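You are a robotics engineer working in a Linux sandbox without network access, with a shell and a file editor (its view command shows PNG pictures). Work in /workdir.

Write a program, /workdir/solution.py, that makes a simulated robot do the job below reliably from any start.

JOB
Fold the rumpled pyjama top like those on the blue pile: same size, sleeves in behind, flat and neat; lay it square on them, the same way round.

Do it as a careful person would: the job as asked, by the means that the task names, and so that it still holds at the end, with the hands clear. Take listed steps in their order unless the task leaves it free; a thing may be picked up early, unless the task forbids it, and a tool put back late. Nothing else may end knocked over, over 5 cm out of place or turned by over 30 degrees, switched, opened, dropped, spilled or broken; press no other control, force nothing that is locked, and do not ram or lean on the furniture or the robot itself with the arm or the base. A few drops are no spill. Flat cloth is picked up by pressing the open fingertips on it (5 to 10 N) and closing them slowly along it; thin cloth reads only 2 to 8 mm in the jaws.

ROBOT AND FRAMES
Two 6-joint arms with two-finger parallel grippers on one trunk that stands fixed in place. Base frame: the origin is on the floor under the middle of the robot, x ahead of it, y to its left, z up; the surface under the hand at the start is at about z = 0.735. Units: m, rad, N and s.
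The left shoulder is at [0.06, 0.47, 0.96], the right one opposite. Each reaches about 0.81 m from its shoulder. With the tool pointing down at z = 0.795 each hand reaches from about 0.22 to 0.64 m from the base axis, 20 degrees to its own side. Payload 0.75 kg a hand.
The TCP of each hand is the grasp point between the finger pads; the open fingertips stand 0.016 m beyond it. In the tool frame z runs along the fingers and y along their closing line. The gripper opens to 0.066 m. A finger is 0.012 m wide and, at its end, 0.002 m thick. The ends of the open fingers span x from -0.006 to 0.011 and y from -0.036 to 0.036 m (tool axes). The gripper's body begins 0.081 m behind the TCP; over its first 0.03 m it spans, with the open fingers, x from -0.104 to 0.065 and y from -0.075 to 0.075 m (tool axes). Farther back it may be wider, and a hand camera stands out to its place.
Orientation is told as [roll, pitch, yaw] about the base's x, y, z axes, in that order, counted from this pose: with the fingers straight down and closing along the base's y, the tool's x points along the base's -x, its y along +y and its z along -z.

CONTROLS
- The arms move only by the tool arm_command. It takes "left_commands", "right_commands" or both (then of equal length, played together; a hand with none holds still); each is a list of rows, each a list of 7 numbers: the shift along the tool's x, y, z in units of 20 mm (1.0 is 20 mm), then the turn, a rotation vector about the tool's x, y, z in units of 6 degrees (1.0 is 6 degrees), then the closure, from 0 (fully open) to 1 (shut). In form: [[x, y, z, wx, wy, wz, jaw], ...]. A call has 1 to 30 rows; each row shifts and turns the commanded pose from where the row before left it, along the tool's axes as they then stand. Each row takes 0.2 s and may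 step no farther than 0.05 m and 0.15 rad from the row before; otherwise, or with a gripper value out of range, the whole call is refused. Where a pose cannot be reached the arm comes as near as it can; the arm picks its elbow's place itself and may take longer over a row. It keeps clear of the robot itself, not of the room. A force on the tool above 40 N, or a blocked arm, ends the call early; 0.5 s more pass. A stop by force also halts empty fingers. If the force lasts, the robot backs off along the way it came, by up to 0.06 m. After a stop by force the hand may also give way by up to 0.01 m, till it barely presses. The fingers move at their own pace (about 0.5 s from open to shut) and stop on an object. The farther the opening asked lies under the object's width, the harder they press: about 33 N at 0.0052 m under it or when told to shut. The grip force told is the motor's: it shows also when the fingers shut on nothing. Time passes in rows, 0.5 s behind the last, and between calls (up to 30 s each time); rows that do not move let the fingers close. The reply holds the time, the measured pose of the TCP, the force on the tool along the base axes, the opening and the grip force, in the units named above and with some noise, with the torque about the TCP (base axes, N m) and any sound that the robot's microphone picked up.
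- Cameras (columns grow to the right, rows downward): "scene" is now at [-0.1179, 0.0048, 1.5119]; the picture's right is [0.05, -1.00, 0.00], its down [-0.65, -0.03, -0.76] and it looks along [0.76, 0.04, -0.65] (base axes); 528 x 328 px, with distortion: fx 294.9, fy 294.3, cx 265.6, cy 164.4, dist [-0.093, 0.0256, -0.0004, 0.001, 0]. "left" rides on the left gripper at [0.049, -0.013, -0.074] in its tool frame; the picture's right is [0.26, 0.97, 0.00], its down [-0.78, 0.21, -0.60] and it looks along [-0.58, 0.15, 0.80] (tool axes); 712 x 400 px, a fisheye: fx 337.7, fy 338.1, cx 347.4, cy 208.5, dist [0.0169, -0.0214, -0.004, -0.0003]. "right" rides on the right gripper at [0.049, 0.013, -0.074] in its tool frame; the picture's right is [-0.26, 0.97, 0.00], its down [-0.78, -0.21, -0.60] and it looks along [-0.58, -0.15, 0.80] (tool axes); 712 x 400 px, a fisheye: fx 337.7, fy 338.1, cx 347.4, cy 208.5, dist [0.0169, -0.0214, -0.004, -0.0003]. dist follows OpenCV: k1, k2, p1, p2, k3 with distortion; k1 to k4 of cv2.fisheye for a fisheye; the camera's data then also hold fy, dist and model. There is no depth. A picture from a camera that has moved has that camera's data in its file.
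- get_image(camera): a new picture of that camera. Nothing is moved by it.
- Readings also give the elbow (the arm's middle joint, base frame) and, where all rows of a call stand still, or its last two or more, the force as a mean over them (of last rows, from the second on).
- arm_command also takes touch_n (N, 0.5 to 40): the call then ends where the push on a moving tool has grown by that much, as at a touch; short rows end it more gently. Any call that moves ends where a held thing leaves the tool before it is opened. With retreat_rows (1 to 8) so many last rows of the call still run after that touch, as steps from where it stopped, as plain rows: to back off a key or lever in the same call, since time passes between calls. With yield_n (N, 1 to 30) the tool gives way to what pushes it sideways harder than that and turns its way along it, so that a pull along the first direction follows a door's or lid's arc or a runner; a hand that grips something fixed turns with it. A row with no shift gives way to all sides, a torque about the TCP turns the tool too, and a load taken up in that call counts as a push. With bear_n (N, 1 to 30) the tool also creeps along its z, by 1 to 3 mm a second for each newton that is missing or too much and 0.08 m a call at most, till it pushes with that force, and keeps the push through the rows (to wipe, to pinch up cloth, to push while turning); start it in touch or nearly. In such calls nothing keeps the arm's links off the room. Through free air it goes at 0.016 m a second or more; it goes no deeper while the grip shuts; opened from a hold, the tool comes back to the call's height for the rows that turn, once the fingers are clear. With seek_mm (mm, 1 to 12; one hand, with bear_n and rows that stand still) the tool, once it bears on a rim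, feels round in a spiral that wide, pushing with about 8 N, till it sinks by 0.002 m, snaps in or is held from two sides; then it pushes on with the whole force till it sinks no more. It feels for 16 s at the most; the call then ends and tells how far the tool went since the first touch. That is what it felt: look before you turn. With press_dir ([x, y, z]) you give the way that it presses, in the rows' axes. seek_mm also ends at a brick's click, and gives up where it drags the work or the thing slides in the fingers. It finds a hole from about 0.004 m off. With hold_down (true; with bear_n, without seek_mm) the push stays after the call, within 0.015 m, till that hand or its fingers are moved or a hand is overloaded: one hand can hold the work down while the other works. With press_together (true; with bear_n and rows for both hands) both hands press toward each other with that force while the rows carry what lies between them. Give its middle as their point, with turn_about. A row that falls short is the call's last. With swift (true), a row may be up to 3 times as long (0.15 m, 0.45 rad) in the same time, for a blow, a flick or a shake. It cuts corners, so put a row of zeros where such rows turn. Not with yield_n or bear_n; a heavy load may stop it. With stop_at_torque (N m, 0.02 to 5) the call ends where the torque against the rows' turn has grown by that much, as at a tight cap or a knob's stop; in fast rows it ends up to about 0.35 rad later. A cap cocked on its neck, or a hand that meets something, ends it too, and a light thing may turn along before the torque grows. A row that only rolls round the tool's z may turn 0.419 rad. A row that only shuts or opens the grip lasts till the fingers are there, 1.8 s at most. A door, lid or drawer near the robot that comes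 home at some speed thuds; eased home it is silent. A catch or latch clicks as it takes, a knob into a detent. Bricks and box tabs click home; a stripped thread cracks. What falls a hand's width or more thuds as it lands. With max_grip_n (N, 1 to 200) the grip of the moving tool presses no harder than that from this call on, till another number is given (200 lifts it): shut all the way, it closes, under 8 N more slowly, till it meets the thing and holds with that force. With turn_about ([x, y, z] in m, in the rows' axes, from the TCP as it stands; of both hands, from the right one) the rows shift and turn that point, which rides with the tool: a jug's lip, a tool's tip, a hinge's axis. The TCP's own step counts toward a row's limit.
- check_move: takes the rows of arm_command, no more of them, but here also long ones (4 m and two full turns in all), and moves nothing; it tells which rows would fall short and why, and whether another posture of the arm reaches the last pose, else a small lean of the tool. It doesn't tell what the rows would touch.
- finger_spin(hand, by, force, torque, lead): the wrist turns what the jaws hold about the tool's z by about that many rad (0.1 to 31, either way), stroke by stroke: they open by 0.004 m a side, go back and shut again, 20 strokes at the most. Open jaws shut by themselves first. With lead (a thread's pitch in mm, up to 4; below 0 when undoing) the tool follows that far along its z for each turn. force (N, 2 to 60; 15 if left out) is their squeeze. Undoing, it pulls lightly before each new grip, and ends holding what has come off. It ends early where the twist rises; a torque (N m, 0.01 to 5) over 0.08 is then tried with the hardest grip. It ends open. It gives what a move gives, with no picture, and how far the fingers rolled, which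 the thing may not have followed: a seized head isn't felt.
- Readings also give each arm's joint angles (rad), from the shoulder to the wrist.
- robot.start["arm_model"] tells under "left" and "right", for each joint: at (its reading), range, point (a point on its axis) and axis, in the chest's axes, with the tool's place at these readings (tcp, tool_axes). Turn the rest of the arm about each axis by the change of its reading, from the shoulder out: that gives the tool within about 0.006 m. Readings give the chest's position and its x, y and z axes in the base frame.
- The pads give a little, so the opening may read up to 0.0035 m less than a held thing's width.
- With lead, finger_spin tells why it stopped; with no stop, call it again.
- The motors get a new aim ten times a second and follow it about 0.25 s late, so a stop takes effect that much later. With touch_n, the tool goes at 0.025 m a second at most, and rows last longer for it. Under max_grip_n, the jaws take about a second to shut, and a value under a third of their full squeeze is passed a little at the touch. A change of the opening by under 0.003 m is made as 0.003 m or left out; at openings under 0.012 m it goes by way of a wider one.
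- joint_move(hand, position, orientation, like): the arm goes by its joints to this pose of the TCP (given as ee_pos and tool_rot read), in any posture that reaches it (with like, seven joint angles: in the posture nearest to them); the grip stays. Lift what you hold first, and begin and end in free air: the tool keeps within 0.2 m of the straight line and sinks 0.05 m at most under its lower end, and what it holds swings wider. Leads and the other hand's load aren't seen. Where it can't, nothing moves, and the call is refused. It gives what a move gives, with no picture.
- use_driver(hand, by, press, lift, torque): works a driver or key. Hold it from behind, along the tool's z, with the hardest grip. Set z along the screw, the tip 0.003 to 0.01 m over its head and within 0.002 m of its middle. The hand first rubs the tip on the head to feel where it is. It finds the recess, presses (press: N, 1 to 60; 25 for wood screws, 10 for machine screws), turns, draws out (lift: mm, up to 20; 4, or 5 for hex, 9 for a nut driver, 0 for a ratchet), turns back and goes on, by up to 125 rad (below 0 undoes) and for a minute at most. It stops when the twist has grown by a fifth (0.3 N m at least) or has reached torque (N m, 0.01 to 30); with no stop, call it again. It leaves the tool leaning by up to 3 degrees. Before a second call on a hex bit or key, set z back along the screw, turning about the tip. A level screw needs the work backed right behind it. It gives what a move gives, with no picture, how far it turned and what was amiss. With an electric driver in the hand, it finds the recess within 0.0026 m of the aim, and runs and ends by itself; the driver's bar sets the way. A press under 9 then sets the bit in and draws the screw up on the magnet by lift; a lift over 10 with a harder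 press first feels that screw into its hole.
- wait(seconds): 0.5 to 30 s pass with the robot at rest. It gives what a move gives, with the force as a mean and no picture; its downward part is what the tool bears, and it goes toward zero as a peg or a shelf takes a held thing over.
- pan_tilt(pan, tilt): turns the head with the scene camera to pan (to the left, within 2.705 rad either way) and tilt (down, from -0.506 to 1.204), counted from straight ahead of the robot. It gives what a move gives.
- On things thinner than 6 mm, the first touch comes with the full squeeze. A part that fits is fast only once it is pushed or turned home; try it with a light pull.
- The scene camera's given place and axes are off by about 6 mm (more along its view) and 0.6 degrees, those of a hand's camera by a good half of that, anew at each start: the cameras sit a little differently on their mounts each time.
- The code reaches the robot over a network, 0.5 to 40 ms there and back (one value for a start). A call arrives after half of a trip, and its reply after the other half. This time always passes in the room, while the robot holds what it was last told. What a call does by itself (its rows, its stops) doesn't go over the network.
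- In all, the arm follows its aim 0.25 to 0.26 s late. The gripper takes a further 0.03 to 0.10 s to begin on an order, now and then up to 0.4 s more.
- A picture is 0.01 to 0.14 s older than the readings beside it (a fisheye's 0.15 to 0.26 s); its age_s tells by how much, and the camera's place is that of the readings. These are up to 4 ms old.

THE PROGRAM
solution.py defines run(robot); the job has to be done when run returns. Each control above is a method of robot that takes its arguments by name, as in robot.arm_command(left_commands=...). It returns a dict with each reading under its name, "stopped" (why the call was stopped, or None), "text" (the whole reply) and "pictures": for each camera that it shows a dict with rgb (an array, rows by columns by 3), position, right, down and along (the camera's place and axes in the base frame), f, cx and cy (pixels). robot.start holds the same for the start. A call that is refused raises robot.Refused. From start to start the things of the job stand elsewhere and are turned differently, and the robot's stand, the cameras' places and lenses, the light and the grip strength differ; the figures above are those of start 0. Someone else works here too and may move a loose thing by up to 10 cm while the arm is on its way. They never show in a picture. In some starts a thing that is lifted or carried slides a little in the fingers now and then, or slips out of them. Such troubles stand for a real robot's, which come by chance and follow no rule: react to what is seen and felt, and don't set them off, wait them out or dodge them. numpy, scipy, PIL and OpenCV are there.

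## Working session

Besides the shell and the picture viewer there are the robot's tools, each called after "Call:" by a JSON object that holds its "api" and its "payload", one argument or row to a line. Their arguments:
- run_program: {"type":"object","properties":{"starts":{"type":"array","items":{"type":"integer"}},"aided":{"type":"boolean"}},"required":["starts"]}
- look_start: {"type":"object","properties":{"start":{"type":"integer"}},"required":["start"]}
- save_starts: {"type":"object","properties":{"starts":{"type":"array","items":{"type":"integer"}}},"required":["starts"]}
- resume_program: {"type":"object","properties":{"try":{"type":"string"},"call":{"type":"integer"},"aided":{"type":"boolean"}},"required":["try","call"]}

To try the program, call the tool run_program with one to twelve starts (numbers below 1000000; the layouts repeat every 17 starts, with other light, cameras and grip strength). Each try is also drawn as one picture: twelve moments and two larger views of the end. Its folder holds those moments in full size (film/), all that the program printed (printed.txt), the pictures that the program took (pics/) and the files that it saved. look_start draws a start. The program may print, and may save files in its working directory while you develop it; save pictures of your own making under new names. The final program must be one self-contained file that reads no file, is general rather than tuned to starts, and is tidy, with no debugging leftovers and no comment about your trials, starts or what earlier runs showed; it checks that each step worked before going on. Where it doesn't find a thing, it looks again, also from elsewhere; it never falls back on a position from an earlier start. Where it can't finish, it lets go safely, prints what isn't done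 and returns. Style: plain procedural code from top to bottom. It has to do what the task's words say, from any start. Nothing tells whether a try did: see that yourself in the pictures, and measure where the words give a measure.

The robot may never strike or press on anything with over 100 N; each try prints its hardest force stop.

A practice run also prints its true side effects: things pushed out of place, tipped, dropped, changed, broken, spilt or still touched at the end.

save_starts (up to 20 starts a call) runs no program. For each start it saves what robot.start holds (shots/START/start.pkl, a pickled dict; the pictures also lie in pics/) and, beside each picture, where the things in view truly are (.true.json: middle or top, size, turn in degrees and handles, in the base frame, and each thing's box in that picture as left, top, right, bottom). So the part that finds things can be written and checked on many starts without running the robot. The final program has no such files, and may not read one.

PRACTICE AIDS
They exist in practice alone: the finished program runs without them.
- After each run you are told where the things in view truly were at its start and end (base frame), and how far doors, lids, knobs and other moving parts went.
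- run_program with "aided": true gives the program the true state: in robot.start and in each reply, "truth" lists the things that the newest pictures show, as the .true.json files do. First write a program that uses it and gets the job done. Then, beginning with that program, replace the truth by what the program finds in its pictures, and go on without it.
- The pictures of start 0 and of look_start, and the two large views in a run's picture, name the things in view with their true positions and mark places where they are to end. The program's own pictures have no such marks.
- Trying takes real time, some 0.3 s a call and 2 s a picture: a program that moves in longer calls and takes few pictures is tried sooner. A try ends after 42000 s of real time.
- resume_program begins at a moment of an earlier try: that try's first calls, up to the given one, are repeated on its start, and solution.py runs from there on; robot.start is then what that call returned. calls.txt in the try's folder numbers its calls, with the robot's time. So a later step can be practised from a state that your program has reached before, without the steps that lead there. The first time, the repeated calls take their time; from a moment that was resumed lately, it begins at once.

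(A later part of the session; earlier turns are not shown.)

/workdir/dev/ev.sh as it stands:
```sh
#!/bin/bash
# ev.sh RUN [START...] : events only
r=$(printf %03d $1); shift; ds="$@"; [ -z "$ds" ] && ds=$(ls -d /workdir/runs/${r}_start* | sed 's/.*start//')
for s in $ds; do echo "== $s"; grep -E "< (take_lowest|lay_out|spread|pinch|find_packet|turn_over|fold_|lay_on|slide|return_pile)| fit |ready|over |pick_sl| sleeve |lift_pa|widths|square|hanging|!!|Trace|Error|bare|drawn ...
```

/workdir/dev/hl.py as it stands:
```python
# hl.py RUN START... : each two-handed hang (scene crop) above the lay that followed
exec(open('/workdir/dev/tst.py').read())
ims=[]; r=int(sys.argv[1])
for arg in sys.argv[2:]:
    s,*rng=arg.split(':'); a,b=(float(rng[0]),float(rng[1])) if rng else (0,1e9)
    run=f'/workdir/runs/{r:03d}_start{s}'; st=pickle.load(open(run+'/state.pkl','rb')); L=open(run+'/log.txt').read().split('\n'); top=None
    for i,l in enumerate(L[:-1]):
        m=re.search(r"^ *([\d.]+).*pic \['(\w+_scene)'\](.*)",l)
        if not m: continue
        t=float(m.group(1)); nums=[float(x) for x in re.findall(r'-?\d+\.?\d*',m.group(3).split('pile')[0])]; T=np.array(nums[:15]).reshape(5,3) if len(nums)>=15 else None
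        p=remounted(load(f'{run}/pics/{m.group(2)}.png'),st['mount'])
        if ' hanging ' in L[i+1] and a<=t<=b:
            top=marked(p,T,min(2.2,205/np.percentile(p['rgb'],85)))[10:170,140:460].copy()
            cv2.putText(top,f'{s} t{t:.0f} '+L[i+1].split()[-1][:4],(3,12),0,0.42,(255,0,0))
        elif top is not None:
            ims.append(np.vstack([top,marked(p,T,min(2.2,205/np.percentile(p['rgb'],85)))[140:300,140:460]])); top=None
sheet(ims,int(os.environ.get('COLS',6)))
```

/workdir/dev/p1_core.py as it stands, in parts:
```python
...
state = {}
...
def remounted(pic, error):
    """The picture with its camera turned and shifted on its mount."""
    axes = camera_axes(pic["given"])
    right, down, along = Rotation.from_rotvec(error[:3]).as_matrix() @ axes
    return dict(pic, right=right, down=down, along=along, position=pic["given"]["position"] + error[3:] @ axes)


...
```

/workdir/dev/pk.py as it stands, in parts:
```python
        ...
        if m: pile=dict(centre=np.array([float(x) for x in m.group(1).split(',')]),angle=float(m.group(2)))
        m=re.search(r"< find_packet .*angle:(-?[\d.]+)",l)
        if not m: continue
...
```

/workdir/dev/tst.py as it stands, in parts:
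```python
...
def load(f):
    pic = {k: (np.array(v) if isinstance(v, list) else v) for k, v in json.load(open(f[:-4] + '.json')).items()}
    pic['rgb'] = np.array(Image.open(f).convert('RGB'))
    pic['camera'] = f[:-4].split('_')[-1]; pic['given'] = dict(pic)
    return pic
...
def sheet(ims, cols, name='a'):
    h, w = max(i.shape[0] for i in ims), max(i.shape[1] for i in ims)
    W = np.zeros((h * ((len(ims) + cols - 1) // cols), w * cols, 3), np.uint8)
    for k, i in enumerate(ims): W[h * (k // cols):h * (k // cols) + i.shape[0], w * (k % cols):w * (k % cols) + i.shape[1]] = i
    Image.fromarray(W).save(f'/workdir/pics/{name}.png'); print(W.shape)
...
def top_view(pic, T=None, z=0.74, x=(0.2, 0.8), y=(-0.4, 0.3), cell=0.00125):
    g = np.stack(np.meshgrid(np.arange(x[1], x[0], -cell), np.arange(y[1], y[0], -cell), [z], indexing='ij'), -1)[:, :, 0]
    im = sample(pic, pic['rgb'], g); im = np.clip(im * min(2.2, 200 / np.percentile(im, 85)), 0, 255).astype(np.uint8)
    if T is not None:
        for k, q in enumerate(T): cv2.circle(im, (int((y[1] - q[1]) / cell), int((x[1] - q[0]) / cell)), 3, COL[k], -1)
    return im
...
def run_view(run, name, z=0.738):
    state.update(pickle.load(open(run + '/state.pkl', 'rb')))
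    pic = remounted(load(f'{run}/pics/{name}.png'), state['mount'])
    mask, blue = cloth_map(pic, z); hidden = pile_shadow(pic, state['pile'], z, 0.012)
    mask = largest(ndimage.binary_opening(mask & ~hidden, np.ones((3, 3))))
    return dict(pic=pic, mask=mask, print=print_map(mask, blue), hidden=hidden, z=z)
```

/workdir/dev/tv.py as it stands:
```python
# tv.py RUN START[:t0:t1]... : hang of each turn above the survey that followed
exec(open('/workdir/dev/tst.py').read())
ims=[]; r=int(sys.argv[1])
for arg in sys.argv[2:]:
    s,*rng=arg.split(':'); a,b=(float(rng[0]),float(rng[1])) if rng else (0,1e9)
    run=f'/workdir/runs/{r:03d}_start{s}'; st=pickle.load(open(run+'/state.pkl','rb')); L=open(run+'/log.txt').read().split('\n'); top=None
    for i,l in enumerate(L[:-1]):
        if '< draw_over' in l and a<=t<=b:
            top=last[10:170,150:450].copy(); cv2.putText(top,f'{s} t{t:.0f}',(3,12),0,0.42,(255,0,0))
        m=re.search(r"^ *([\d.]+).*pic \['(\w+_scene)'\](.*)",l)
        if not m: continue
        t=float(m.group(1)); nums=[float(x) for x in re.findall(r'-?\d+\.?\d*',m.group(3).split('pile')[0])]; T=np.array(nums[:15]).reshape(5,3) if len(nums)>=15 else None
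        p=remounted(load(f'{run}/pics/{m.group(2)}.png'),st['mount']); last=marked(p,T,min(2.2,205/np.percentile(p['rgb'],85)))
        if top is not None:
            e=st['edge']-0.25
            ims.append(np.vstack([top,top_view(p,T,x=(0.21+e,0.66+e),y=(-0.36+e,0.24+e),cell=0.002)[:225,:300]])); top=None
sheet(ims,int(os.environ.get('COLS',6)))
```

Call:
{"api": "run_program", "payload": {
  "starts": [36,38,39,41,43,46],
  "aided": true
}}

```text
start 36: the program ran to its end; ended at 554 s after 341 calls; force stops 1, the hardest at 54 N; side effects: none; picture: runs/040_start36/film.png
truly, at the start (base frame, m): rumpled pyjama top middle [0.485, 0.059, 0.757], its own corners (two of the hem, then the upper outer ends) [[0.438, 0.03, 0.738], [0.488, 0.065, 0.737], [0.525, 0.002, 0.736], [0.427, 0.168, 0.737]], the middle of its top edge [0.526, 0.1, 0.737], 22% lying open; slatted drainer middle [0.32, -0.355, 0.744], turned 0.0 degrees; pink soap middle [0.32, -0.47, 0.747], turned 0.0 degrees
truly, at the end (base frame, m): rumpled pyjama top middle [0.414, 0.452, 0.791], its own corners (two of the hem, then the upper outer ends) [[0.488, 0.436, 0.788], [0.462, 0.354, 0.787], [0.432, 0.462, 0.782], [0.404, 0.423, 0.79]], the middle of its top edge [0.493, 0.396, 0.784], 26% lying open; pink soap middle [0.32, -0.47, 0.747], turned 0.0 degrees; soap dish middle [0.32, -0.595, 0.75], turned 0.0 degrees; slatted drainer middle [0.32, -0.355, 0.744], turned 0.0 degrees; folded pyjama top middle [0.438, 0.436, 0.766], turned -126.0 degrees; folded pyjama top middle [0.446, 0.438, 0.745], turned -129.0 degrees; soap lid middle [0.32, -0.72, 0.759], turned 0.0 degrees

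start 38: the program ran to its end; ended at 287 s after 219 calls; force stops 0; side effects: none; picture: runs/040_start38/film.png
truly, at the start (base frame, m): rumpled pyjama top middle [0.501, 0.026, 0.757], its own corners (two of the hem, then the upper outer ends) [[0.445, 0.025, 0.738], [0.507, 0.03, 0.737], [0.506, -0.044, 0.736], [0.506, 0.149, 0.737]], the middle of its top edge [0.557, 0.04, 0.737], 22% lying open; folded pyjama top middle [0.461, 0.38, 0.766], turned -104.0 degrees; folded pyjama top middle [0.471, 0.38, 0.745], turned -107.0 degrees; slatted drainer middle [0.37, -0.305, 0.744], turned 0.0 degrees
truly, at the end (base frame, m): rumpled pyjama top middle [0.496, 0.001, 0.771], its own corners (two of the hem, then the upper outer ends) [[0.473, 0.088, 0.737], [0.502, 0.041, 0.814], [0.595, -0.004, 0.737], [0.441, -0.067, 0.736]], the middle of its top edge [0.553, 0.027, 0.736], 16% lying open; soap dish middle [0.37, -0.545, 0.75], turned 0.0 degrees; pink soap middle [0.37, -0.42, 0.747], turned 0.0 degrees; soap lid middle [0.37, -0.67, 0.759], turned 0.0 degrees; slatted drainer middle [0.37, -0.305, 0.744], turned 0.0 degrees; folded pyjama top middle [0.461, 0.38, 0.766], turned -104.0 degrees; folded pyjama top middle [0.471, 0.38, 0.745], turned -107.0 degrees
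Not done: the top does not lie neatly folded on the pile.

start 39: the program ran to its end; ended at 315 s after 179 calls; force stops 0; side effects: none; picture: runs/040_start39/film.png
truly, at the start (base frame, m): rumpled pyjama top middle [0.477, 0.055, 0.757], its own corners (two of the hem, then the upper outer ends) [[0.44, 0.014, 0.738], [0.478, 0.062, 0.737], [0.531, 0.012, 0.736], [0.39, 0.143, 0.737]], the middle of its top edge [0.505, 0.106, 0.737], 22% lying open; folded pyjama top middle [0.475, 0.272, 0.766], turned -67.0 degrees; folded pyjama top middle [0.482, 0.28, 0.745], turned -70.0 degrees; slatted drainer middle [0.32, -0.355, 0.744], turned 0.0 degrees; pink soap middle [0.32, -0.47, 0.747], turned 0.0 degrees
truly, at the end (base frame, m): rumpled pyjama top middle [0.394, -0.082, 0.742], its own corners (two of the hem, then the upper outer ends) [[0.461, 0.146, 0.737], [0.303, 0.113, 0.741], [0.37, -0.153, 0.74], [0.525, -0.146, 0.736]], the middle of its top edge [0.383, -0.266, 0.737], 66% lying open; pink soap middle [0.32, -0.47, 0.747], turned 0.0 degrees; soap dish middle [0.32, -0.595, 0.75], turned 0.0 degrees; slatted drainer middle [0.32, -0.355, 0.744], turned 0.0 degrees; soap lid middle [0.32, -0.72, 0.759], turned 0.0 degrees; folded pyjama top middle [0.47, 0.305, 0.745], turned -69.0 degrees; folded pyjama top middle [0.47, 0.258, 0.766], turned -69.0 degrees
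Not done: the top does not lie neatly folded on the pile.

start 41: the program ran to its end; ended at 338 s after 229 calls; force stops 0; side effects: none; picture: runs/040_start41/film.png
truly, at the start (base frame, m): rumpled pyjama top middle [0.516, 0.121, 0.757], its own corners (two of the hem, then the upper outer ends) [[0.462, 0.107, 0.738], [0.521, 0.126, 0.737], [0.537, 0.054, 0.736], [0.494, 0.242, 0.737]], the middle of its top edge [0.567, 0.147, 0.737], 22% lying open; folded pyjama top middle [0.552, 0.409, 0.766], turned -83.0 degrees; folded pyjama top middle [0.564, 0.418, 0.745], turned -86.0 degrees; slatted drainer middle [0.37, -0.305, 0.744], turned 0.0 degrees
truly, at the end (base frame, m): rumpled pyjama top middle [0.509, 0.05, 0.771], its own corners (two of the hem, then the upper outer ends) [[0.485, 0.04, 0.736], [0.483, 0.076, 0.762], [0.487, 0.043, 0.832], [0.566, 0.05, 0.741]], the middle of its top edge [0.507, 0.098, 0.777], 14% lying open; soap dish middle [0.37, -0.545, 0.75], turned 0.0 degrees; pink soap middle [0.37, -0.42, 0.747], turned 0.0 degrees; soap lid middle [0.37, -0.67, 0.759], turned 0.0 degrees; slatted drainer middle [0.37, -0.305, 0.744], turned 0.0 degrees; folded pyjama top middle [0.552, 0.409, 0.766], turned -83.0 degrees; folded pyjama top middle [0.564, 0.418, 0.745], turned -86.0 degrees
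Not done: the top does not lie neatly folded on the pile.

start 43: the program ran to its end; ended at 227 s after 146 calls; force stops 0; side effects: none; picture: runs/040_start43/film.png
truly, at the start (base frame, m): rumpled pyjama top middle [0.492, -0.029, 0.757], its own corners (two of the hem, then the upper outer ends) [[0.437, -0.039, 0.738], [0.498, -0.025, 0.737], [0.509, -0.097, 0.736], [0.478, 0.093, 0.737]], the middle of its top edge [0.545, -0.006, 0.737], 22% lying open; slatted drainer middle [0.32, -0.355, 0.744], turned 0.0 degrees; pink soap middle [0.32, -0.47, 0.747], turned 0.0 degrees; folded pyjama top middle [0.515, 0.432, 0.766], turned -103.0 degrees
truly, at the end (base frame, m): rumpled pyjama top middle [0.507, 0.436, 0.791], its own corners (two of the hem, then the upper outer ends) [[0.618, 0.432, 0.791], [0.603, 0.382, 0.795], [0.5, 0.507, 0.797], [0.533, 0.391, 0.798]], the middle of its top edge [0.599, 0.402, 0.789], 26% lying open; pink soap middle [0.32, -0.47, 0.747], turned 0.0 degrees; soap dish middle [0.32, -0.595, 0.75], turned 0.0 degrees; slatted drainer middle [0.32, -0.355, 0.744], turned 0.0 degrees; soap lid middle [0.32, -0.72, 0.759], turned 0.0 degrees; folded pyjama top middle [0.509, 0.424, 0.766], turned -106.0 degrees; folded pyjama top middle [0.519, 0.426, 0.745], turned -109.0 degrees

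start 46: the program ran to its end; ended at 404 s after 251 calls; force stops 1, the hardest at 40 N; side effects: none; picture: runs/040_start46/film.png
truly, at the start (base frame, m): rumpled pyjama top middle [0.452, -0.024, 0.757], its own corners (two of the hem, then the upper outer ends) [[0.404, -0.053, 0.738], [0.455, -0.018, 0.737], [0.492, -0.082, 0.736], [0.395, 0.085, 0.736]], the middle of its top edge [0.493, 0.016, 0.737], 22% lying open; slatted drainer middle [0.32, -0.355, 0.744], turned 0.0 degrees; folded pyjama top middle [0.489, 0.314, 0.766], turned -116.0 degrees; folded pyjama top middle [0.497, 0.318, 0.745], turned -119.0 degrees; pink soap middle [0.32, -0.47, 0.747], turned 0.0 degrees
truly, at the end (base frame, m): rumpled pyjama top middle [0.339, -0.097, 0.748], its own corners (two of the hem, then the upper outer ends) [[0.33, -0.136, 0.765], [0.262, 0.092, 0.737], [0.393, -0.128, 0.752], [0.452, -0.206, 0.736]], the middle of its top edge [0.332, -0.252, 0.737], 35% lying open; pink soap middle [0.32, -0.47, 0.747], turned 0.0 degrees; soap dish middle [0.32, -0.595, 0.75], turned 0.0 degrees; slatted drainer middle [0.32, -0.355, 0.744], turned 0.0 degrees; soap lid middle [0.32, -0.72, 0.759], turned 0.0 degrees; folded pyjama top middle [0.492, 0.325, 0.766], turned -120.0 degrees; folded pyjama top middle [0.501, 0.328, 0.745], turned -123.0 degrees
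Not done: the top does not lie neatly folded on the pile.
```

```bash
cd /workdir/dev; cat > e.sh <<'EOF'
#!/bin/bash
W=150 /workdir/dev/ev.sh "$@" | sed -E 's/([0-9]\.[0-9]{3})[0-9]+/\1/g; s/\|([0-9]* (fit|find_packet|square))/\n  \1/g; s/(fit 0\.[12][0-9] [^|]{0,22})[^|]*/\1/g' | cut -c1-${C:-260}
EOF
chmod +x e.sh; ./e.sh 40
```

```text
== 36
25 tl=0.256|40 tl=0.400|44 hanging 0.331 0.201|46 hanging 0.331 0.199|55 lay_out=right
  55 fit 0.49 [0.429 -0.152] -46 [1.017 0.98 ] hem-1:0.0 hem1:0.0 sid-1:0.1 sid1:0.7 sle-1:0.3|73 draw_over=None
  76 fit 0.70 [0.367 -0.258] -89 [1.007 0.97 ] hem-1:0.6 nec-1:0.4 sid1:0.9 sle1:0.2|95 draw_over=None
  99 fit 0.86 [0.375 -0.244] -87 [1.014 0.975] hem-1:0.8 hem1:0.9 sid1:0.9 sle1:0.9
  120 fit 0.80 [0.407 -0.242] -87 [1.019 0.982]|120 widths [0.19 0.187 0.188 0.184 0.178]|133 drawn [0.01 0.152] {'left': array([0.489, -0.023]), 'right': array([0.357, -0.039])}
  142 find_packet={centre:[0.416 0.015], angle:-1.639, size:[0.218 0.197], fill:0.978}|147 bare 0 1294
  156 find_packet={centre:[0.437 -0.138], angle:3.139, size:[0.222 0.192], fill:0.983}|160 bare 34 1485
  169 find_packet={centre:[0.437 -0.138], angle:3.139, size:[0.222 0.192], fill:0.982}|181 bare 0 1367|182 lift_packet=|190 over 0.002 [[0, 0, 0, 0, 0, 0, 0], [0, 0, 6, 10, 11, 15, 8], [0, 0, 0, 0, 0, 0, 0], [2, 11, 14, 13, 11, 0, 0]]
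  197 square [0.008 0.01 ] 0.0 [[-2, -9, -10, -9, -2, -1, 0], [8, 9, 12, 14, 13, 14, 16], [0, -1, 0, -1, -2, -1, -1], [0, 11, 13, 16, 17, 18, 18]]|226 bare 0 1047|235 return_pile=T|256 tl=0.184|271 tl=0.384|275 hanging 0.284 0.196|277 hanging 0.276 0.179|286 l
  286 fit 0.27 [0.317 -0.151] -57 [1.|299 hanging 0.271 0.258|309 lay_out=left
  309 fit 0.31 [0.36 -0.292] -92 [1.011 0.969] hem1:0.8 nec-1:0.0 nec1:0.0 sho-1:0.0 sho1:0.0 sid-1:0.7 sid1:0.7 sle-1:0.0 sle1:0.0|321 hanging 0.299 0.289|330 lay_out=left
  330 fit 0.25 [0.395 -0.232] -73 [1.|341 hanging 0.359 0.290|352 lay_out=right
  352 fit 0.37 [0.438 -0.153] -42 [1.003 0.959] hem-1:0.0 hem1:0.0 nec-1:0.3 sho-1:0.2 sid-1:0.0 sid1:0.7 sle-1:0.2|370 draw_over=None
  373 fit 0.76 [0.359 -0.267] -95 [1.017 0.98 ] hem-1:0.9 nec-1:0.5 sho-1:0.8 sle1:0.8|393 draw_over=None
  397 fit 0.95 [0.369 -0.25 ] -91 [1.002 0.988] sle1:0.9|416 draw_over=None
  419 fit 0.91 [0.37 -0.257] -89 [1.008 0.99 ] sle1:0.8
  440 fit 0.82 [0.391 -0.254] -89 [1.019 0.988] hem1:0.9|440 widths [0.184 0.19 0.188 0.18 0.166]|454 drawn [0.005 0.153] {'left': array([0.463, -0.039]), 'right': array([0.339, -0.05 ])}
  464 find_packet={centre:[0.403 -0.005], angle:-1.680, size:[0.215 0.189], fill:0.979}|468 bare 0 1302
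  478 find_packet={centre:[0.438 -0.147], angle:3.139, size:[0.22 0.186], fill:0.981}|481 bare 26 1496
  491 find_packet={centre:[0.438 -0.147], angle:3.139, size:[0.22 0.186], fill:0.982}|499 !! stopped in row 8 (right hand): the force on the tool passed its limit at 54 N (the readings are from after the stop); the commanded pose is now|513 bare 0 1309|514 lif
  536 square [-0.005 0.011] 0.0 [[-12, -10, -12, -11, -10, -9, -12], [-9, -1, 3, 7, 9, 10, 10], [-6, -6, -5, -5, -5, -3, -4], [14, 13, 11, 10, 10, 12, -|545 bare 31 1090|554 return_pile=T|
== 38
29 tl=0.253|44 tl=0.429|48 hanging 0.308 0.184|51 hanging 0.324 0.200|60 lay_out=right|69 spread=F|80 !! stopped in row 2 (left hand): the held thing left the tool; the commanded pose is now the measured one|94 tl=0.285|110 tl=0.440|114 hanging 0.328 0.224|117
== 39
28 tl=0.249|48 tl=0.431|52 hanging 0.311 0.202|54 hanging 0.332 0.226|63 lay_out=right
  63 fit 0.47 [0.4 -0.123] -47 [1.017 0.98 ] hem-1:0.0 hem1:0.0 sid-1:0.0 sid1:0.8 sle-1:0.2|81 draw_over=None
  84 fit 0.65 [0.374 -0.259] -99 [0.998 0.987] hem-1:0.8 sid-1:0.3 sle1:0.8|104 draw_over=None
  108 fit 0.83 [0.388 -0.26 ] -87 [1.019 0.997] hem1:0.7 sid1:0.9 sle1:0.8
  129 fit 0.70 [0.401 -0.256] -89 [1.018 0.985] hem-1:0.6 hem1:0.9|129 widths [0.194 0.192 0.188 0.184 0.172]|147 pinch=F|147 fold_hem_over=F
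  151 fit 0.64 [0.399 -0.246] -88 [1.018 0.997] hem-1:0.7 hem1:0.0 sid1:0.9|151 widths [0.193 0.192 0.192 0.186 0.166]|171 draw_over=None
  174 fit 0.73 [0.393 -0.25 ] -84 [0.982 0.953] hem1:0.5 nec-1:0.8 nec1:0.8 sho-1:0.8 sle1:0.4|194 draw_over=None
  197 fit 0.80 [0.403 -0.26 ] -81 [1.017 0.955] hem1:0.6 sle1:0.8|217 draw_over=None
  221 fit 0.74 [0.38 -0.226] -88 [1.013 0.974] hem-1:0.9 hem1:0.1 sle1:0.5|241 draw_over=None
  244 fit 0.58 [0.383 -0.256] -88 [1.019 0.956] hem1:0.8 nec-1:0.8 nec1:0.9 sle1:0.0|264 draw_over=None
  268 fit 0.69 [0.374 -0.248] -89 [1.018 0.977] hem1:0.5 sho-1:0.8 sle1:0.1|287 draw_over=None
  291 fit 0.69 [0.397 -0.25 ] -83 [1.012 0.944] hem1:0.6 sle1:0.0|311 draw_over=None|315 return_pile=T|
== 41
26 tl=0.227|42 tl=0.432|47 hanging 0.296 0.184|49 hanging 0.310 0.227|58 lay_out=right
  58 fit 0.55 [0.493 -0.112] -46 [1.002 1. ] hem-1:0.0 hem1:0.6 nec-1:0.8 sid-1:0.2 sid1:0.9 sle-1:0.3|78 draw_over=None
  81 fit 0.74 [0.408 -0.214] -97 [0.992 0.971] sid-1:0.6 sle1:0.7|102 draw_over=None
  106 fit 0.81 [0.408 -0.21 ] -84 [0.981 0.993] hem-1:0.9 sle1:0.5
  132 fit 0.75 [0.417 -0.21 ] -88 [1.008 0.993] hem1:0.5 sid1:0.8|132 widths [0.194 0.192 0.176 0.166 0.146]|135 pinch=F|135 fold_hem_over=F
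  137 fit 0.75 [0.417 -0.21 ] -88 [1.009 0.993] hem1:0.5 sid1:0.8|137 widths [0.194 0.193 0.178 0.166 0.146]|139 pinch=F|139 fold_hem_over=F
  141 fit 0.75 [0.417 -0.21 ] -88 [1.008 0.993] hem1:0.5 sid1:0.8|141 widths [0.194 0.192 0.176 0.166 0.146]|143 pinch=F|143 fold_hem_over=F|205 tl=0.282|223 tl=0.371|227 hanging 0.246 0.0|246 tl=0.403|250 hanging 0.239 0.040|265 tl=0.464|269 hanging 0.271 0.1
  302 fit 0.21 [0.4 -0.16] -95 [0.999|314 hanging 0.320 0.308|325 lay_out=left|333 spread=F|337 return_pile=T|
== 43
26 tl=0.267|41 tl=0.422|45 hanging 0.332 0.262|47 hanging 0.350 0.262|56 lay_out=right
  56 fit 0.55 [0.452 -0.133] -39 [0.995 0.966] hem-1:0.0 hem1:0.0 sid-1:0.2 sid1:0.8 sle-1:0.8|76 draw_over=None
  79 fit 0.65 [0.352 -0.286] -88 [0.998 0.965] hem-1:0.5 nec-1:0.4 sho-1:0.5 sho1:0.8 sid-1:0.9 sle1:0.0|100 draw_over=None
  103 fit 0.85 [0.359 -0.264] -90 [1.004 1.007] hem1:0.9 sid1:0.9 sle1:0.5
  130 fit 0.84 [0.386 -0.262] -90 [0.983 1.011] hem1:0.7 nec1:0.7|130 widths [0.164 0.17 0.17 0.164 0.16 ]|143 drawn [-0.003 0.156] {'left': array([0.452, -0.041]), 'right': array([0.338, -0.051])}
  153 find_packet={centre:[0.387 0.001], angle:-1.620, size:[0.215 0.174], fill:0.975}|157 bare 0 1322
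  167 find_packet={centre:[0.429 -0.155], angle:3.122, size:[0.221 0.169], fill:0.984}|170 bare 22 1321
  180 find_packet={centre:[0.429 -0.155], angle:3.122, size:[0.221 0.169], fill:0.985}|191 bare 0 1011|193 lift_packet=|201 over 0.005 [[0, 0, 0, 0, 0, 0, 0], [0, 1, 3, 6, 6, 6, 3], [0, 0, 0, 0, 0, 0, 0], [0, 0, 0, 0, 0, 0, 0]]
  208 square [0.016 0.003] 0.0 [[20, 18, 22, 16, 14, 9, 8], [6, 7, 6, 7, 6, 5, 3], [-4, -2, -4, -3, -3, -3, -3], [-2, -2, -3, -2, -4, -3, -4]]|217 bare 0 1100|227 return_pile=T|
== 46
25 tl=0.276|40 tl=0.438|44 hanging 0.319 0.218|46 hanging 0.330 0.225|56 lay_out=right
  56 fit 0.49 [0.445 -0.113] -43 [1.016 0.99 ] hem-1:0.0 hem1:0.0 sid-1:0.1 sid1:0.7 sle-1:0.4|76 draw_over=None
  79 fit 0.64 [0.349 -0.252] -98 [1.007 0.997] sho-1:0.8 sid-1:0.5 sle1:0.9|99 draw_over=None
  103 fit 0.83 [0.366 -0.253] -90 [0.986 1. ] hem-1:0.9 sid1:0.9 sle1:0.5
  123 fit 0.99 [0.389 -0.251] -91 [1.019 0.999] hem1:0.9|123 widths [0.176 0.182 0.18 0.186 0.168]|136 drawn [-0.009 0.159] {'left': array([0.448, -0.036]), 'right': array([0.321, -0.043])}
  146 find_packet={centre:[0.385 0.014], angle:-1.570, size:[0.212 0.198], fill:0.968}|151 bare 0 1323
  161 find_packet={centre:[0.433 -0.138], angle:3.139, size:[0.219 0.192], fill:0.966}|164 bare 33 1484
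  173 find_packet={centre:[0.433 -0.138], angle:3.139, size:[0.219 0.192], fill:0.965}|192 pinch=F|192 lift_packet=None
  196 find_packet={centre:[0.446 -0.14 ], angle:3.069, size:[0.219 0.192], fill:0.953}|204 !! stopped in row 9 (left hand): the force on the tool passed its limit at 40 N (the readings are from after the stop); the commanded pose is now |218 bare 0 1163|220 li
  243 square [-0.013 0.032] 0.0 [[-6, -10, -4, -2, -2, 2, 2], [0, 8, 10, 12, 13, 14, 13], [-1, -91, -76, -5, -3, -5, -3], [21, 20, 20, 16, 10, 2, 1]]|278 bare 40 1259|286 return_pile=T|307 tl=0.171|322 tl=0.425|326 hanging 0.355 0.263|328 hanging 0.358 0.277|3
  338 fit 0.34 [0.376 -0.133] -44 [1.017 1.006] hem-1:0.0 hem1:0.0 sid-1:0.0 sid1:0.2 sle-1:0.1 sle1:0.9|349 hanging 0.281 0.143|358 lay_out=right
  358 fit 0.23 [0.475 -0.183] -60 [0.|369 hanging 0.329 0.271|379 lay_out=right
  379 fit 0.38 [0.363 -0.155] -47 [1.014 1.049] hem-1:0.0 hem1:0.0 sid-1:0.0 sid1:0.4 sle-1:0.0|398 draw_over=None
  403 fit 0.37 [0.337 -0.25 ] -93 [0.995 0.996] hem-1:0.0 hem1:0.0 sho-1:0.5 sid-1:0.7 sid1:0.0 sle1:0.2|403 return_pile=T|
```

```bash
cd /workdir/dev; C=2000 ./e.sh 40 38 | fold -w 250; grep -h " lack " ../runs/040_start*/log.txt; python3 hl.py 40 36 38 41 46; cp ../pics/a.png ../pics/b.png; python3 tv.py 40 36 39 41 43 46
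```

```text
== 38
29 tl=0.253|44 tl=0.429|48 hanging 0.308 0.184|51 hanging 0.324 0.200|60 lay_out=right|69 spread=F|80 !! stopped in row 2 (left hand): the held thing left the tool; the commanded pose is now the measured one|94 tl=0.285|110 tl=0.440|114 hanging 0.328
 0.224|117 hanging 0.342 0.233|126 lay_out=right|134 spread=F|160 tl=0.166|174 tl=0.454|178 hanging 0.242 0.140|196 tl=0.429|200 hanging 0.247 0.104|217 tl=0.439|221 hanging 0.253 0.097|239 tl=0.429|243 hanging 0.268 0.131|259 tl=0.436|263 hanging 0.
302 0.189|265 hanging 0.318 0.202|274 lay_out=right|283 spread=F|286 return_pile=T|
 135.8  1386 lack 0.0018113769241794343
 456.3  3858 lack 0.00809812118606185
 146.2  1455 lack -0.007765248329191673
 139.5  1331 lack 0.00024660343372612595
(1280, 1920, 3)
(1540, 1800, 3)
```

View /workdir/pics/b.png

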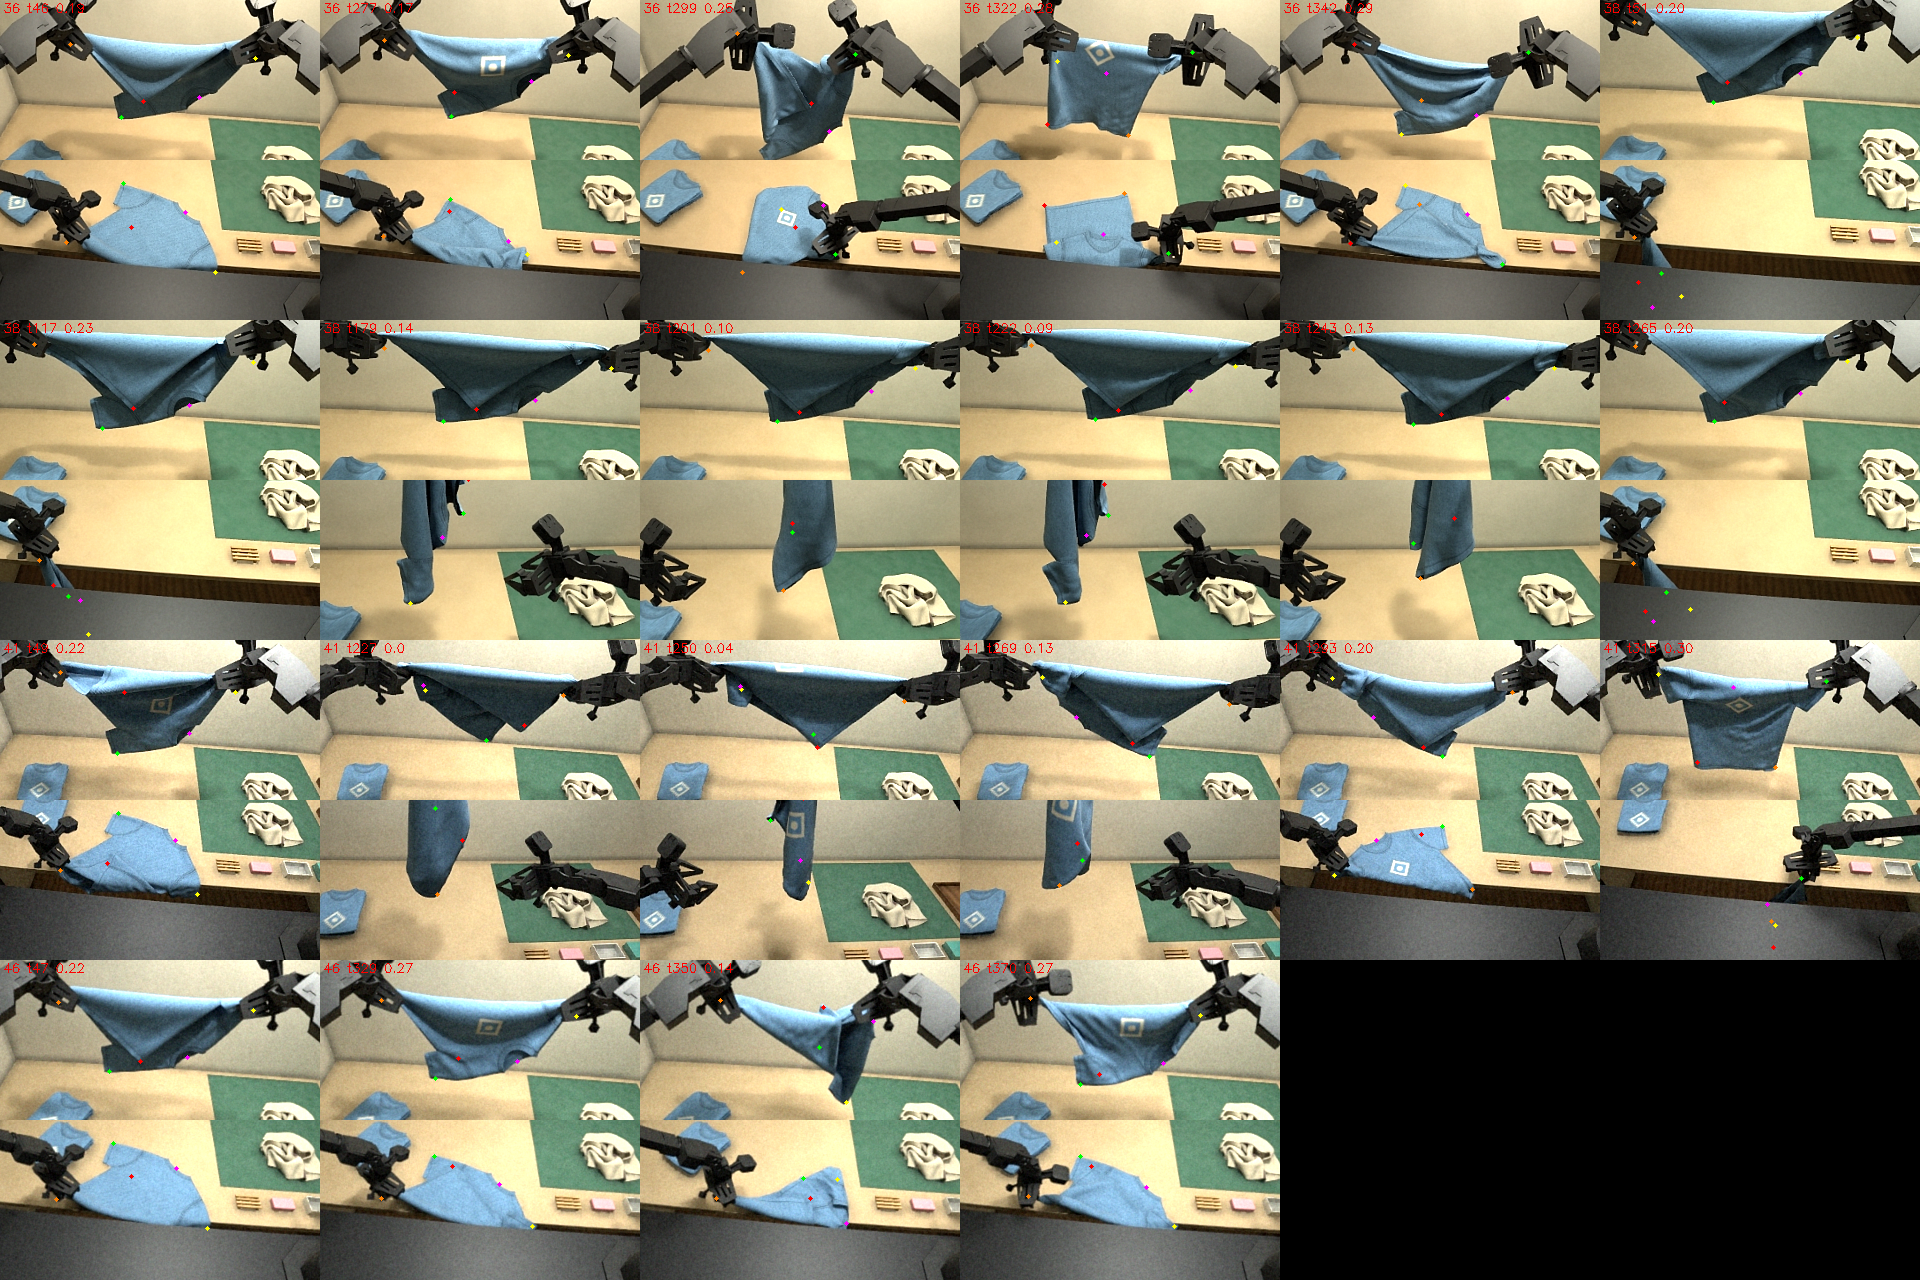

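View /workdir/pics/a.png

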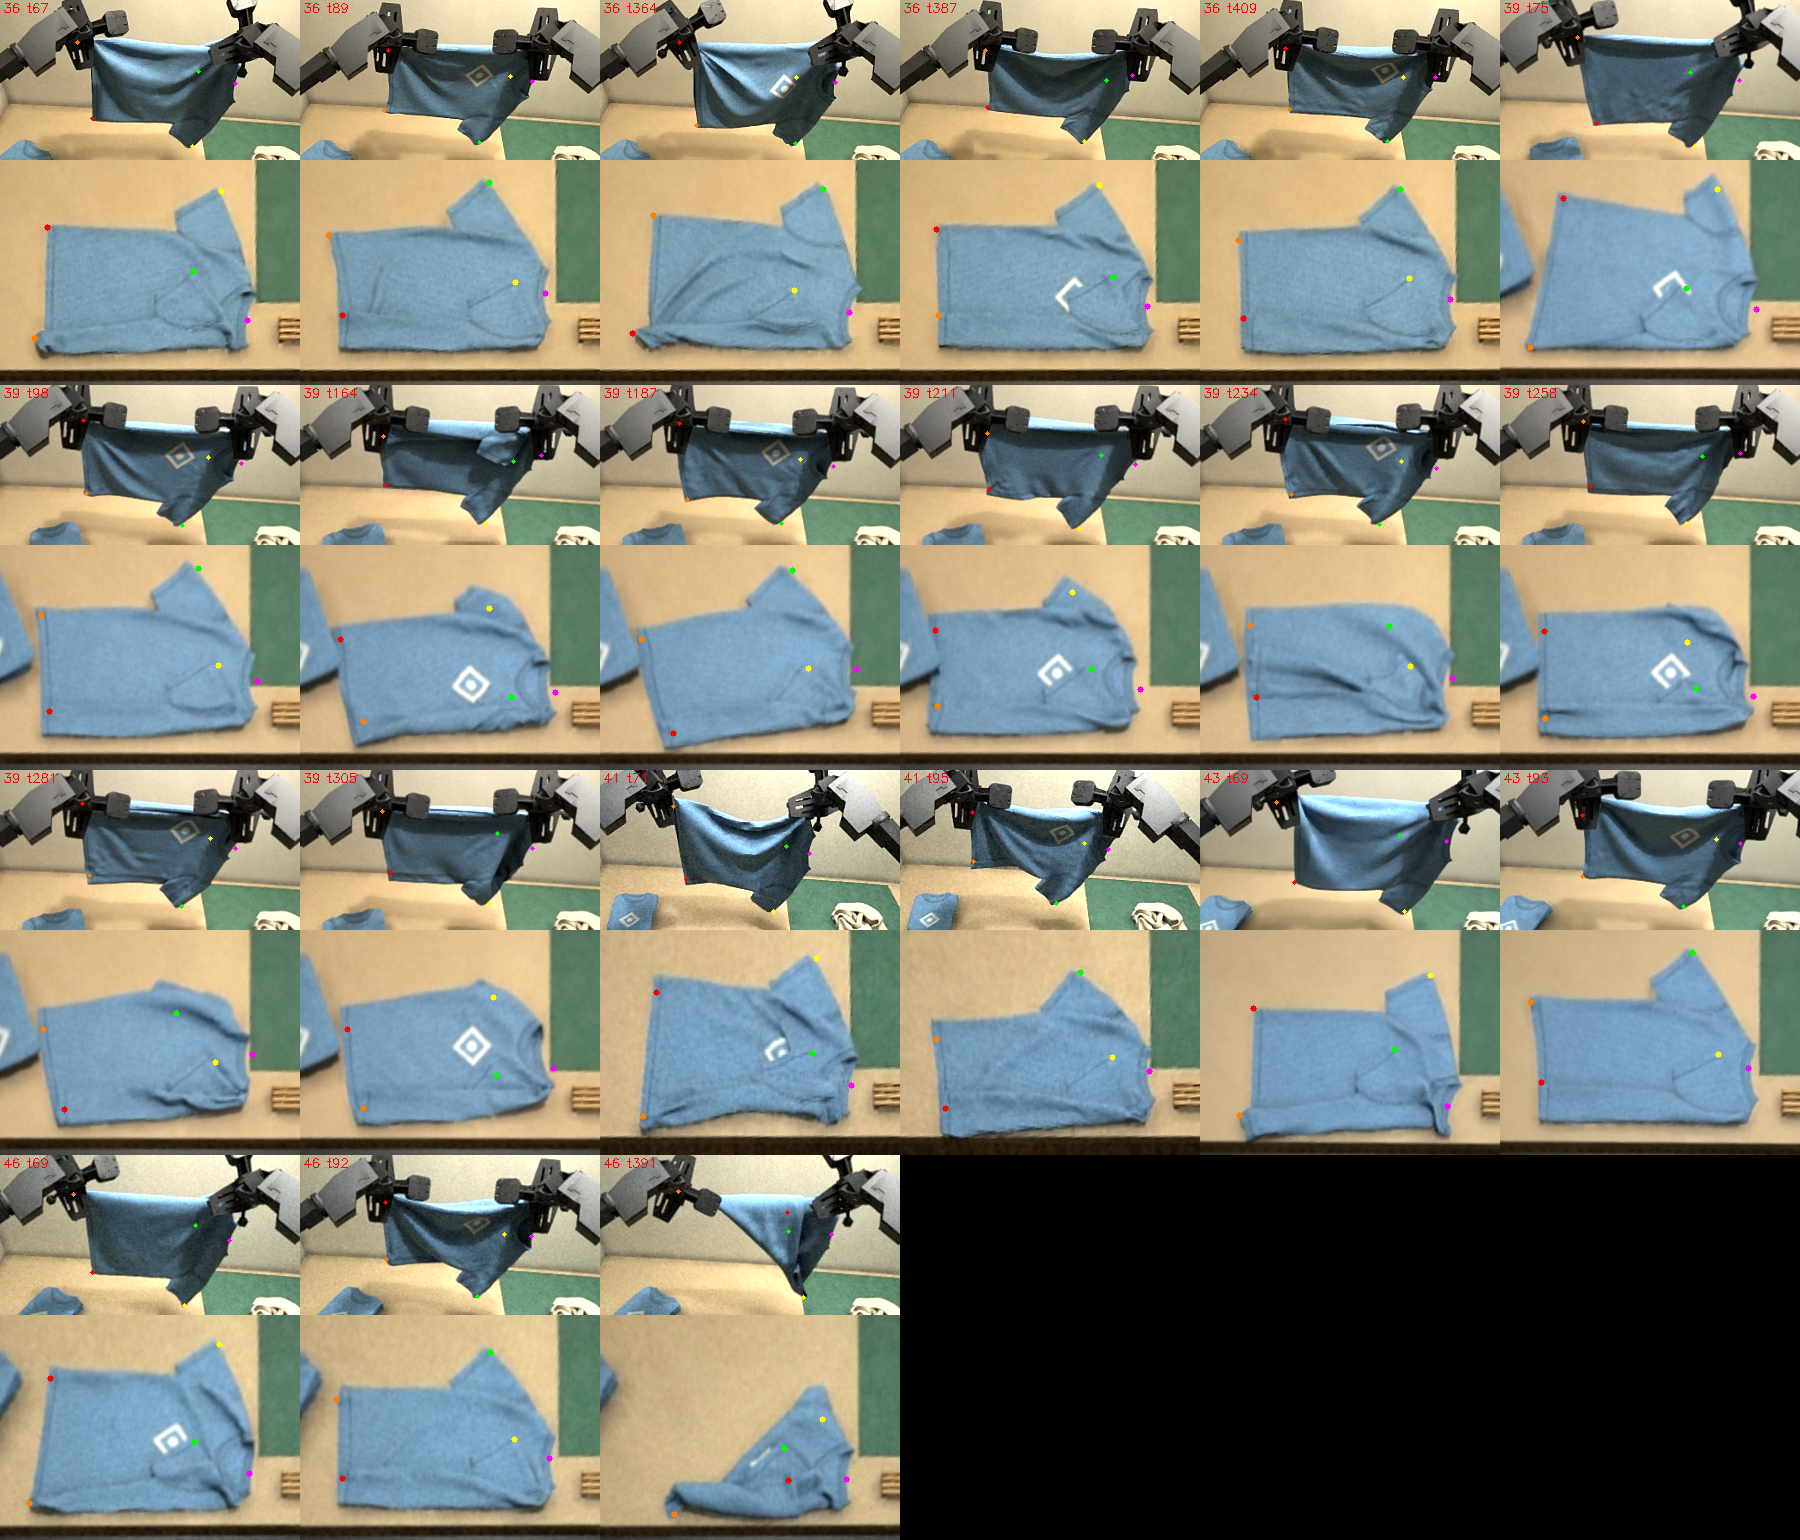

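```bash
cd /workdir/dev; for s in 36 39 41 43 46; do echo $s $(grep " fit " ../runs/040_start$s/log.txt | sed -E 's/.*lane (\[[^]]*\]).*/\1/' | head -6); done; python3 - <<'EOF'
import json,glob
for t in json.load(open(glob.glob('/workdir/shots/4/pics/*scene.true.json')[0])):
    if 'drain' in str(t): print(t)
EOF
cat > fv.py <<'EOF'
# fv.py RUN START... : stacking stage: packet survey, grips, hang, laid, result (scene + hand)
exec(open('/workdir/dev/tst.py').read())
ims=[]; r=int(sys.argv[1])
def br(im): return np.clip(im*min(2.4,205/np.percentile(im,85)),0,255).astype(np.uint8)
for s in sys.argv[2:]:
    run=f'/workdir/runs/{r:03d}_start{s}'; st=pickle.load(open(run+'/state.pkl','rb')); L=open(run+'/log.txt').read().split('\n'); P=[]; strip=pk=None
    for i,l in enumerate(L):
        m=re.search(r"^ *([\d.]+).*pic \['(\w+)'\]",l)
        if m: P.append((i,m.group(2),float(m.group(1))))
    def ld(n): return remounted(load(f'{run}/pics/{n}.png'),st['mount']) if 'scene' in n else load(f'{run}/pics/{n}.png')
    e=st['edge']-0.25
    for i,l in enumerate(L):
        before=[p for p in P if p[0]<i and 'scene' in p[1]]
        if ' widths ' in l: strip=before[-1]
        if '< find_packet' in l: pk=before[-1]
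        if re.search(r'\d square ',l):
            hand=[p for p in P if p[0]>i][0]
            a=top_view(ld(strip[1]),x=(0.26+e,0.54+e),y=(-0.30+e,0.21+e),cell=0.00125).transpose(1,0,2)[::-1]
            b=top_view(ld(pk[1]),z=0.748,x=(0.28+e,0.586+e),y=(-0.27,-0.01),cell=0.00075)
            c=top_view(ld(before[-1][1]),z=0.787,x=(0.245+e,0.551+e),y=(-0.03,0.24),cell=0.00075)
            d=br(ld(hand[1])['rgb'])[:,130:560]
            row=np.hstack([x[:400] for x in (a,b,c,d)]).copy(); cv2.putText(row,f'{s} t{hand[2]:.0f}',(3,12),0,0.45,(255,0,0)); ims.append(row)
sheet(ims,1)
EOF
python3 fv.py 40 36 43 46
```

```text
36 [-0.274 0.283] [-0.268 0.291] [-0.27 0.29] [-0.27 0.291] [-0.272 0.291] [-0.272 0.291]
39 [-0.268 0.138] [-0.262 0.153] [-0.262 0.153] [-0.262 0.159] [-0.262 0.132] [-0.262 0.136]
41 [-0.222 0.318] [-0.218 0.318] [-0.218 0.318] [-0.22 0.315] [-0.22 0.315] [-0.22 0.316]
43 [-0.284 0.312] [-0.294 0.297] [-0.284 0.307] [-0.282 0.312]
46 [-0.268 0.186] [-0.27 0.182] [-0.272 0.182] [-0.272 0.182] [-0.276 0.187] [-0.276 0.187]
(1600, 1362, 3)
```

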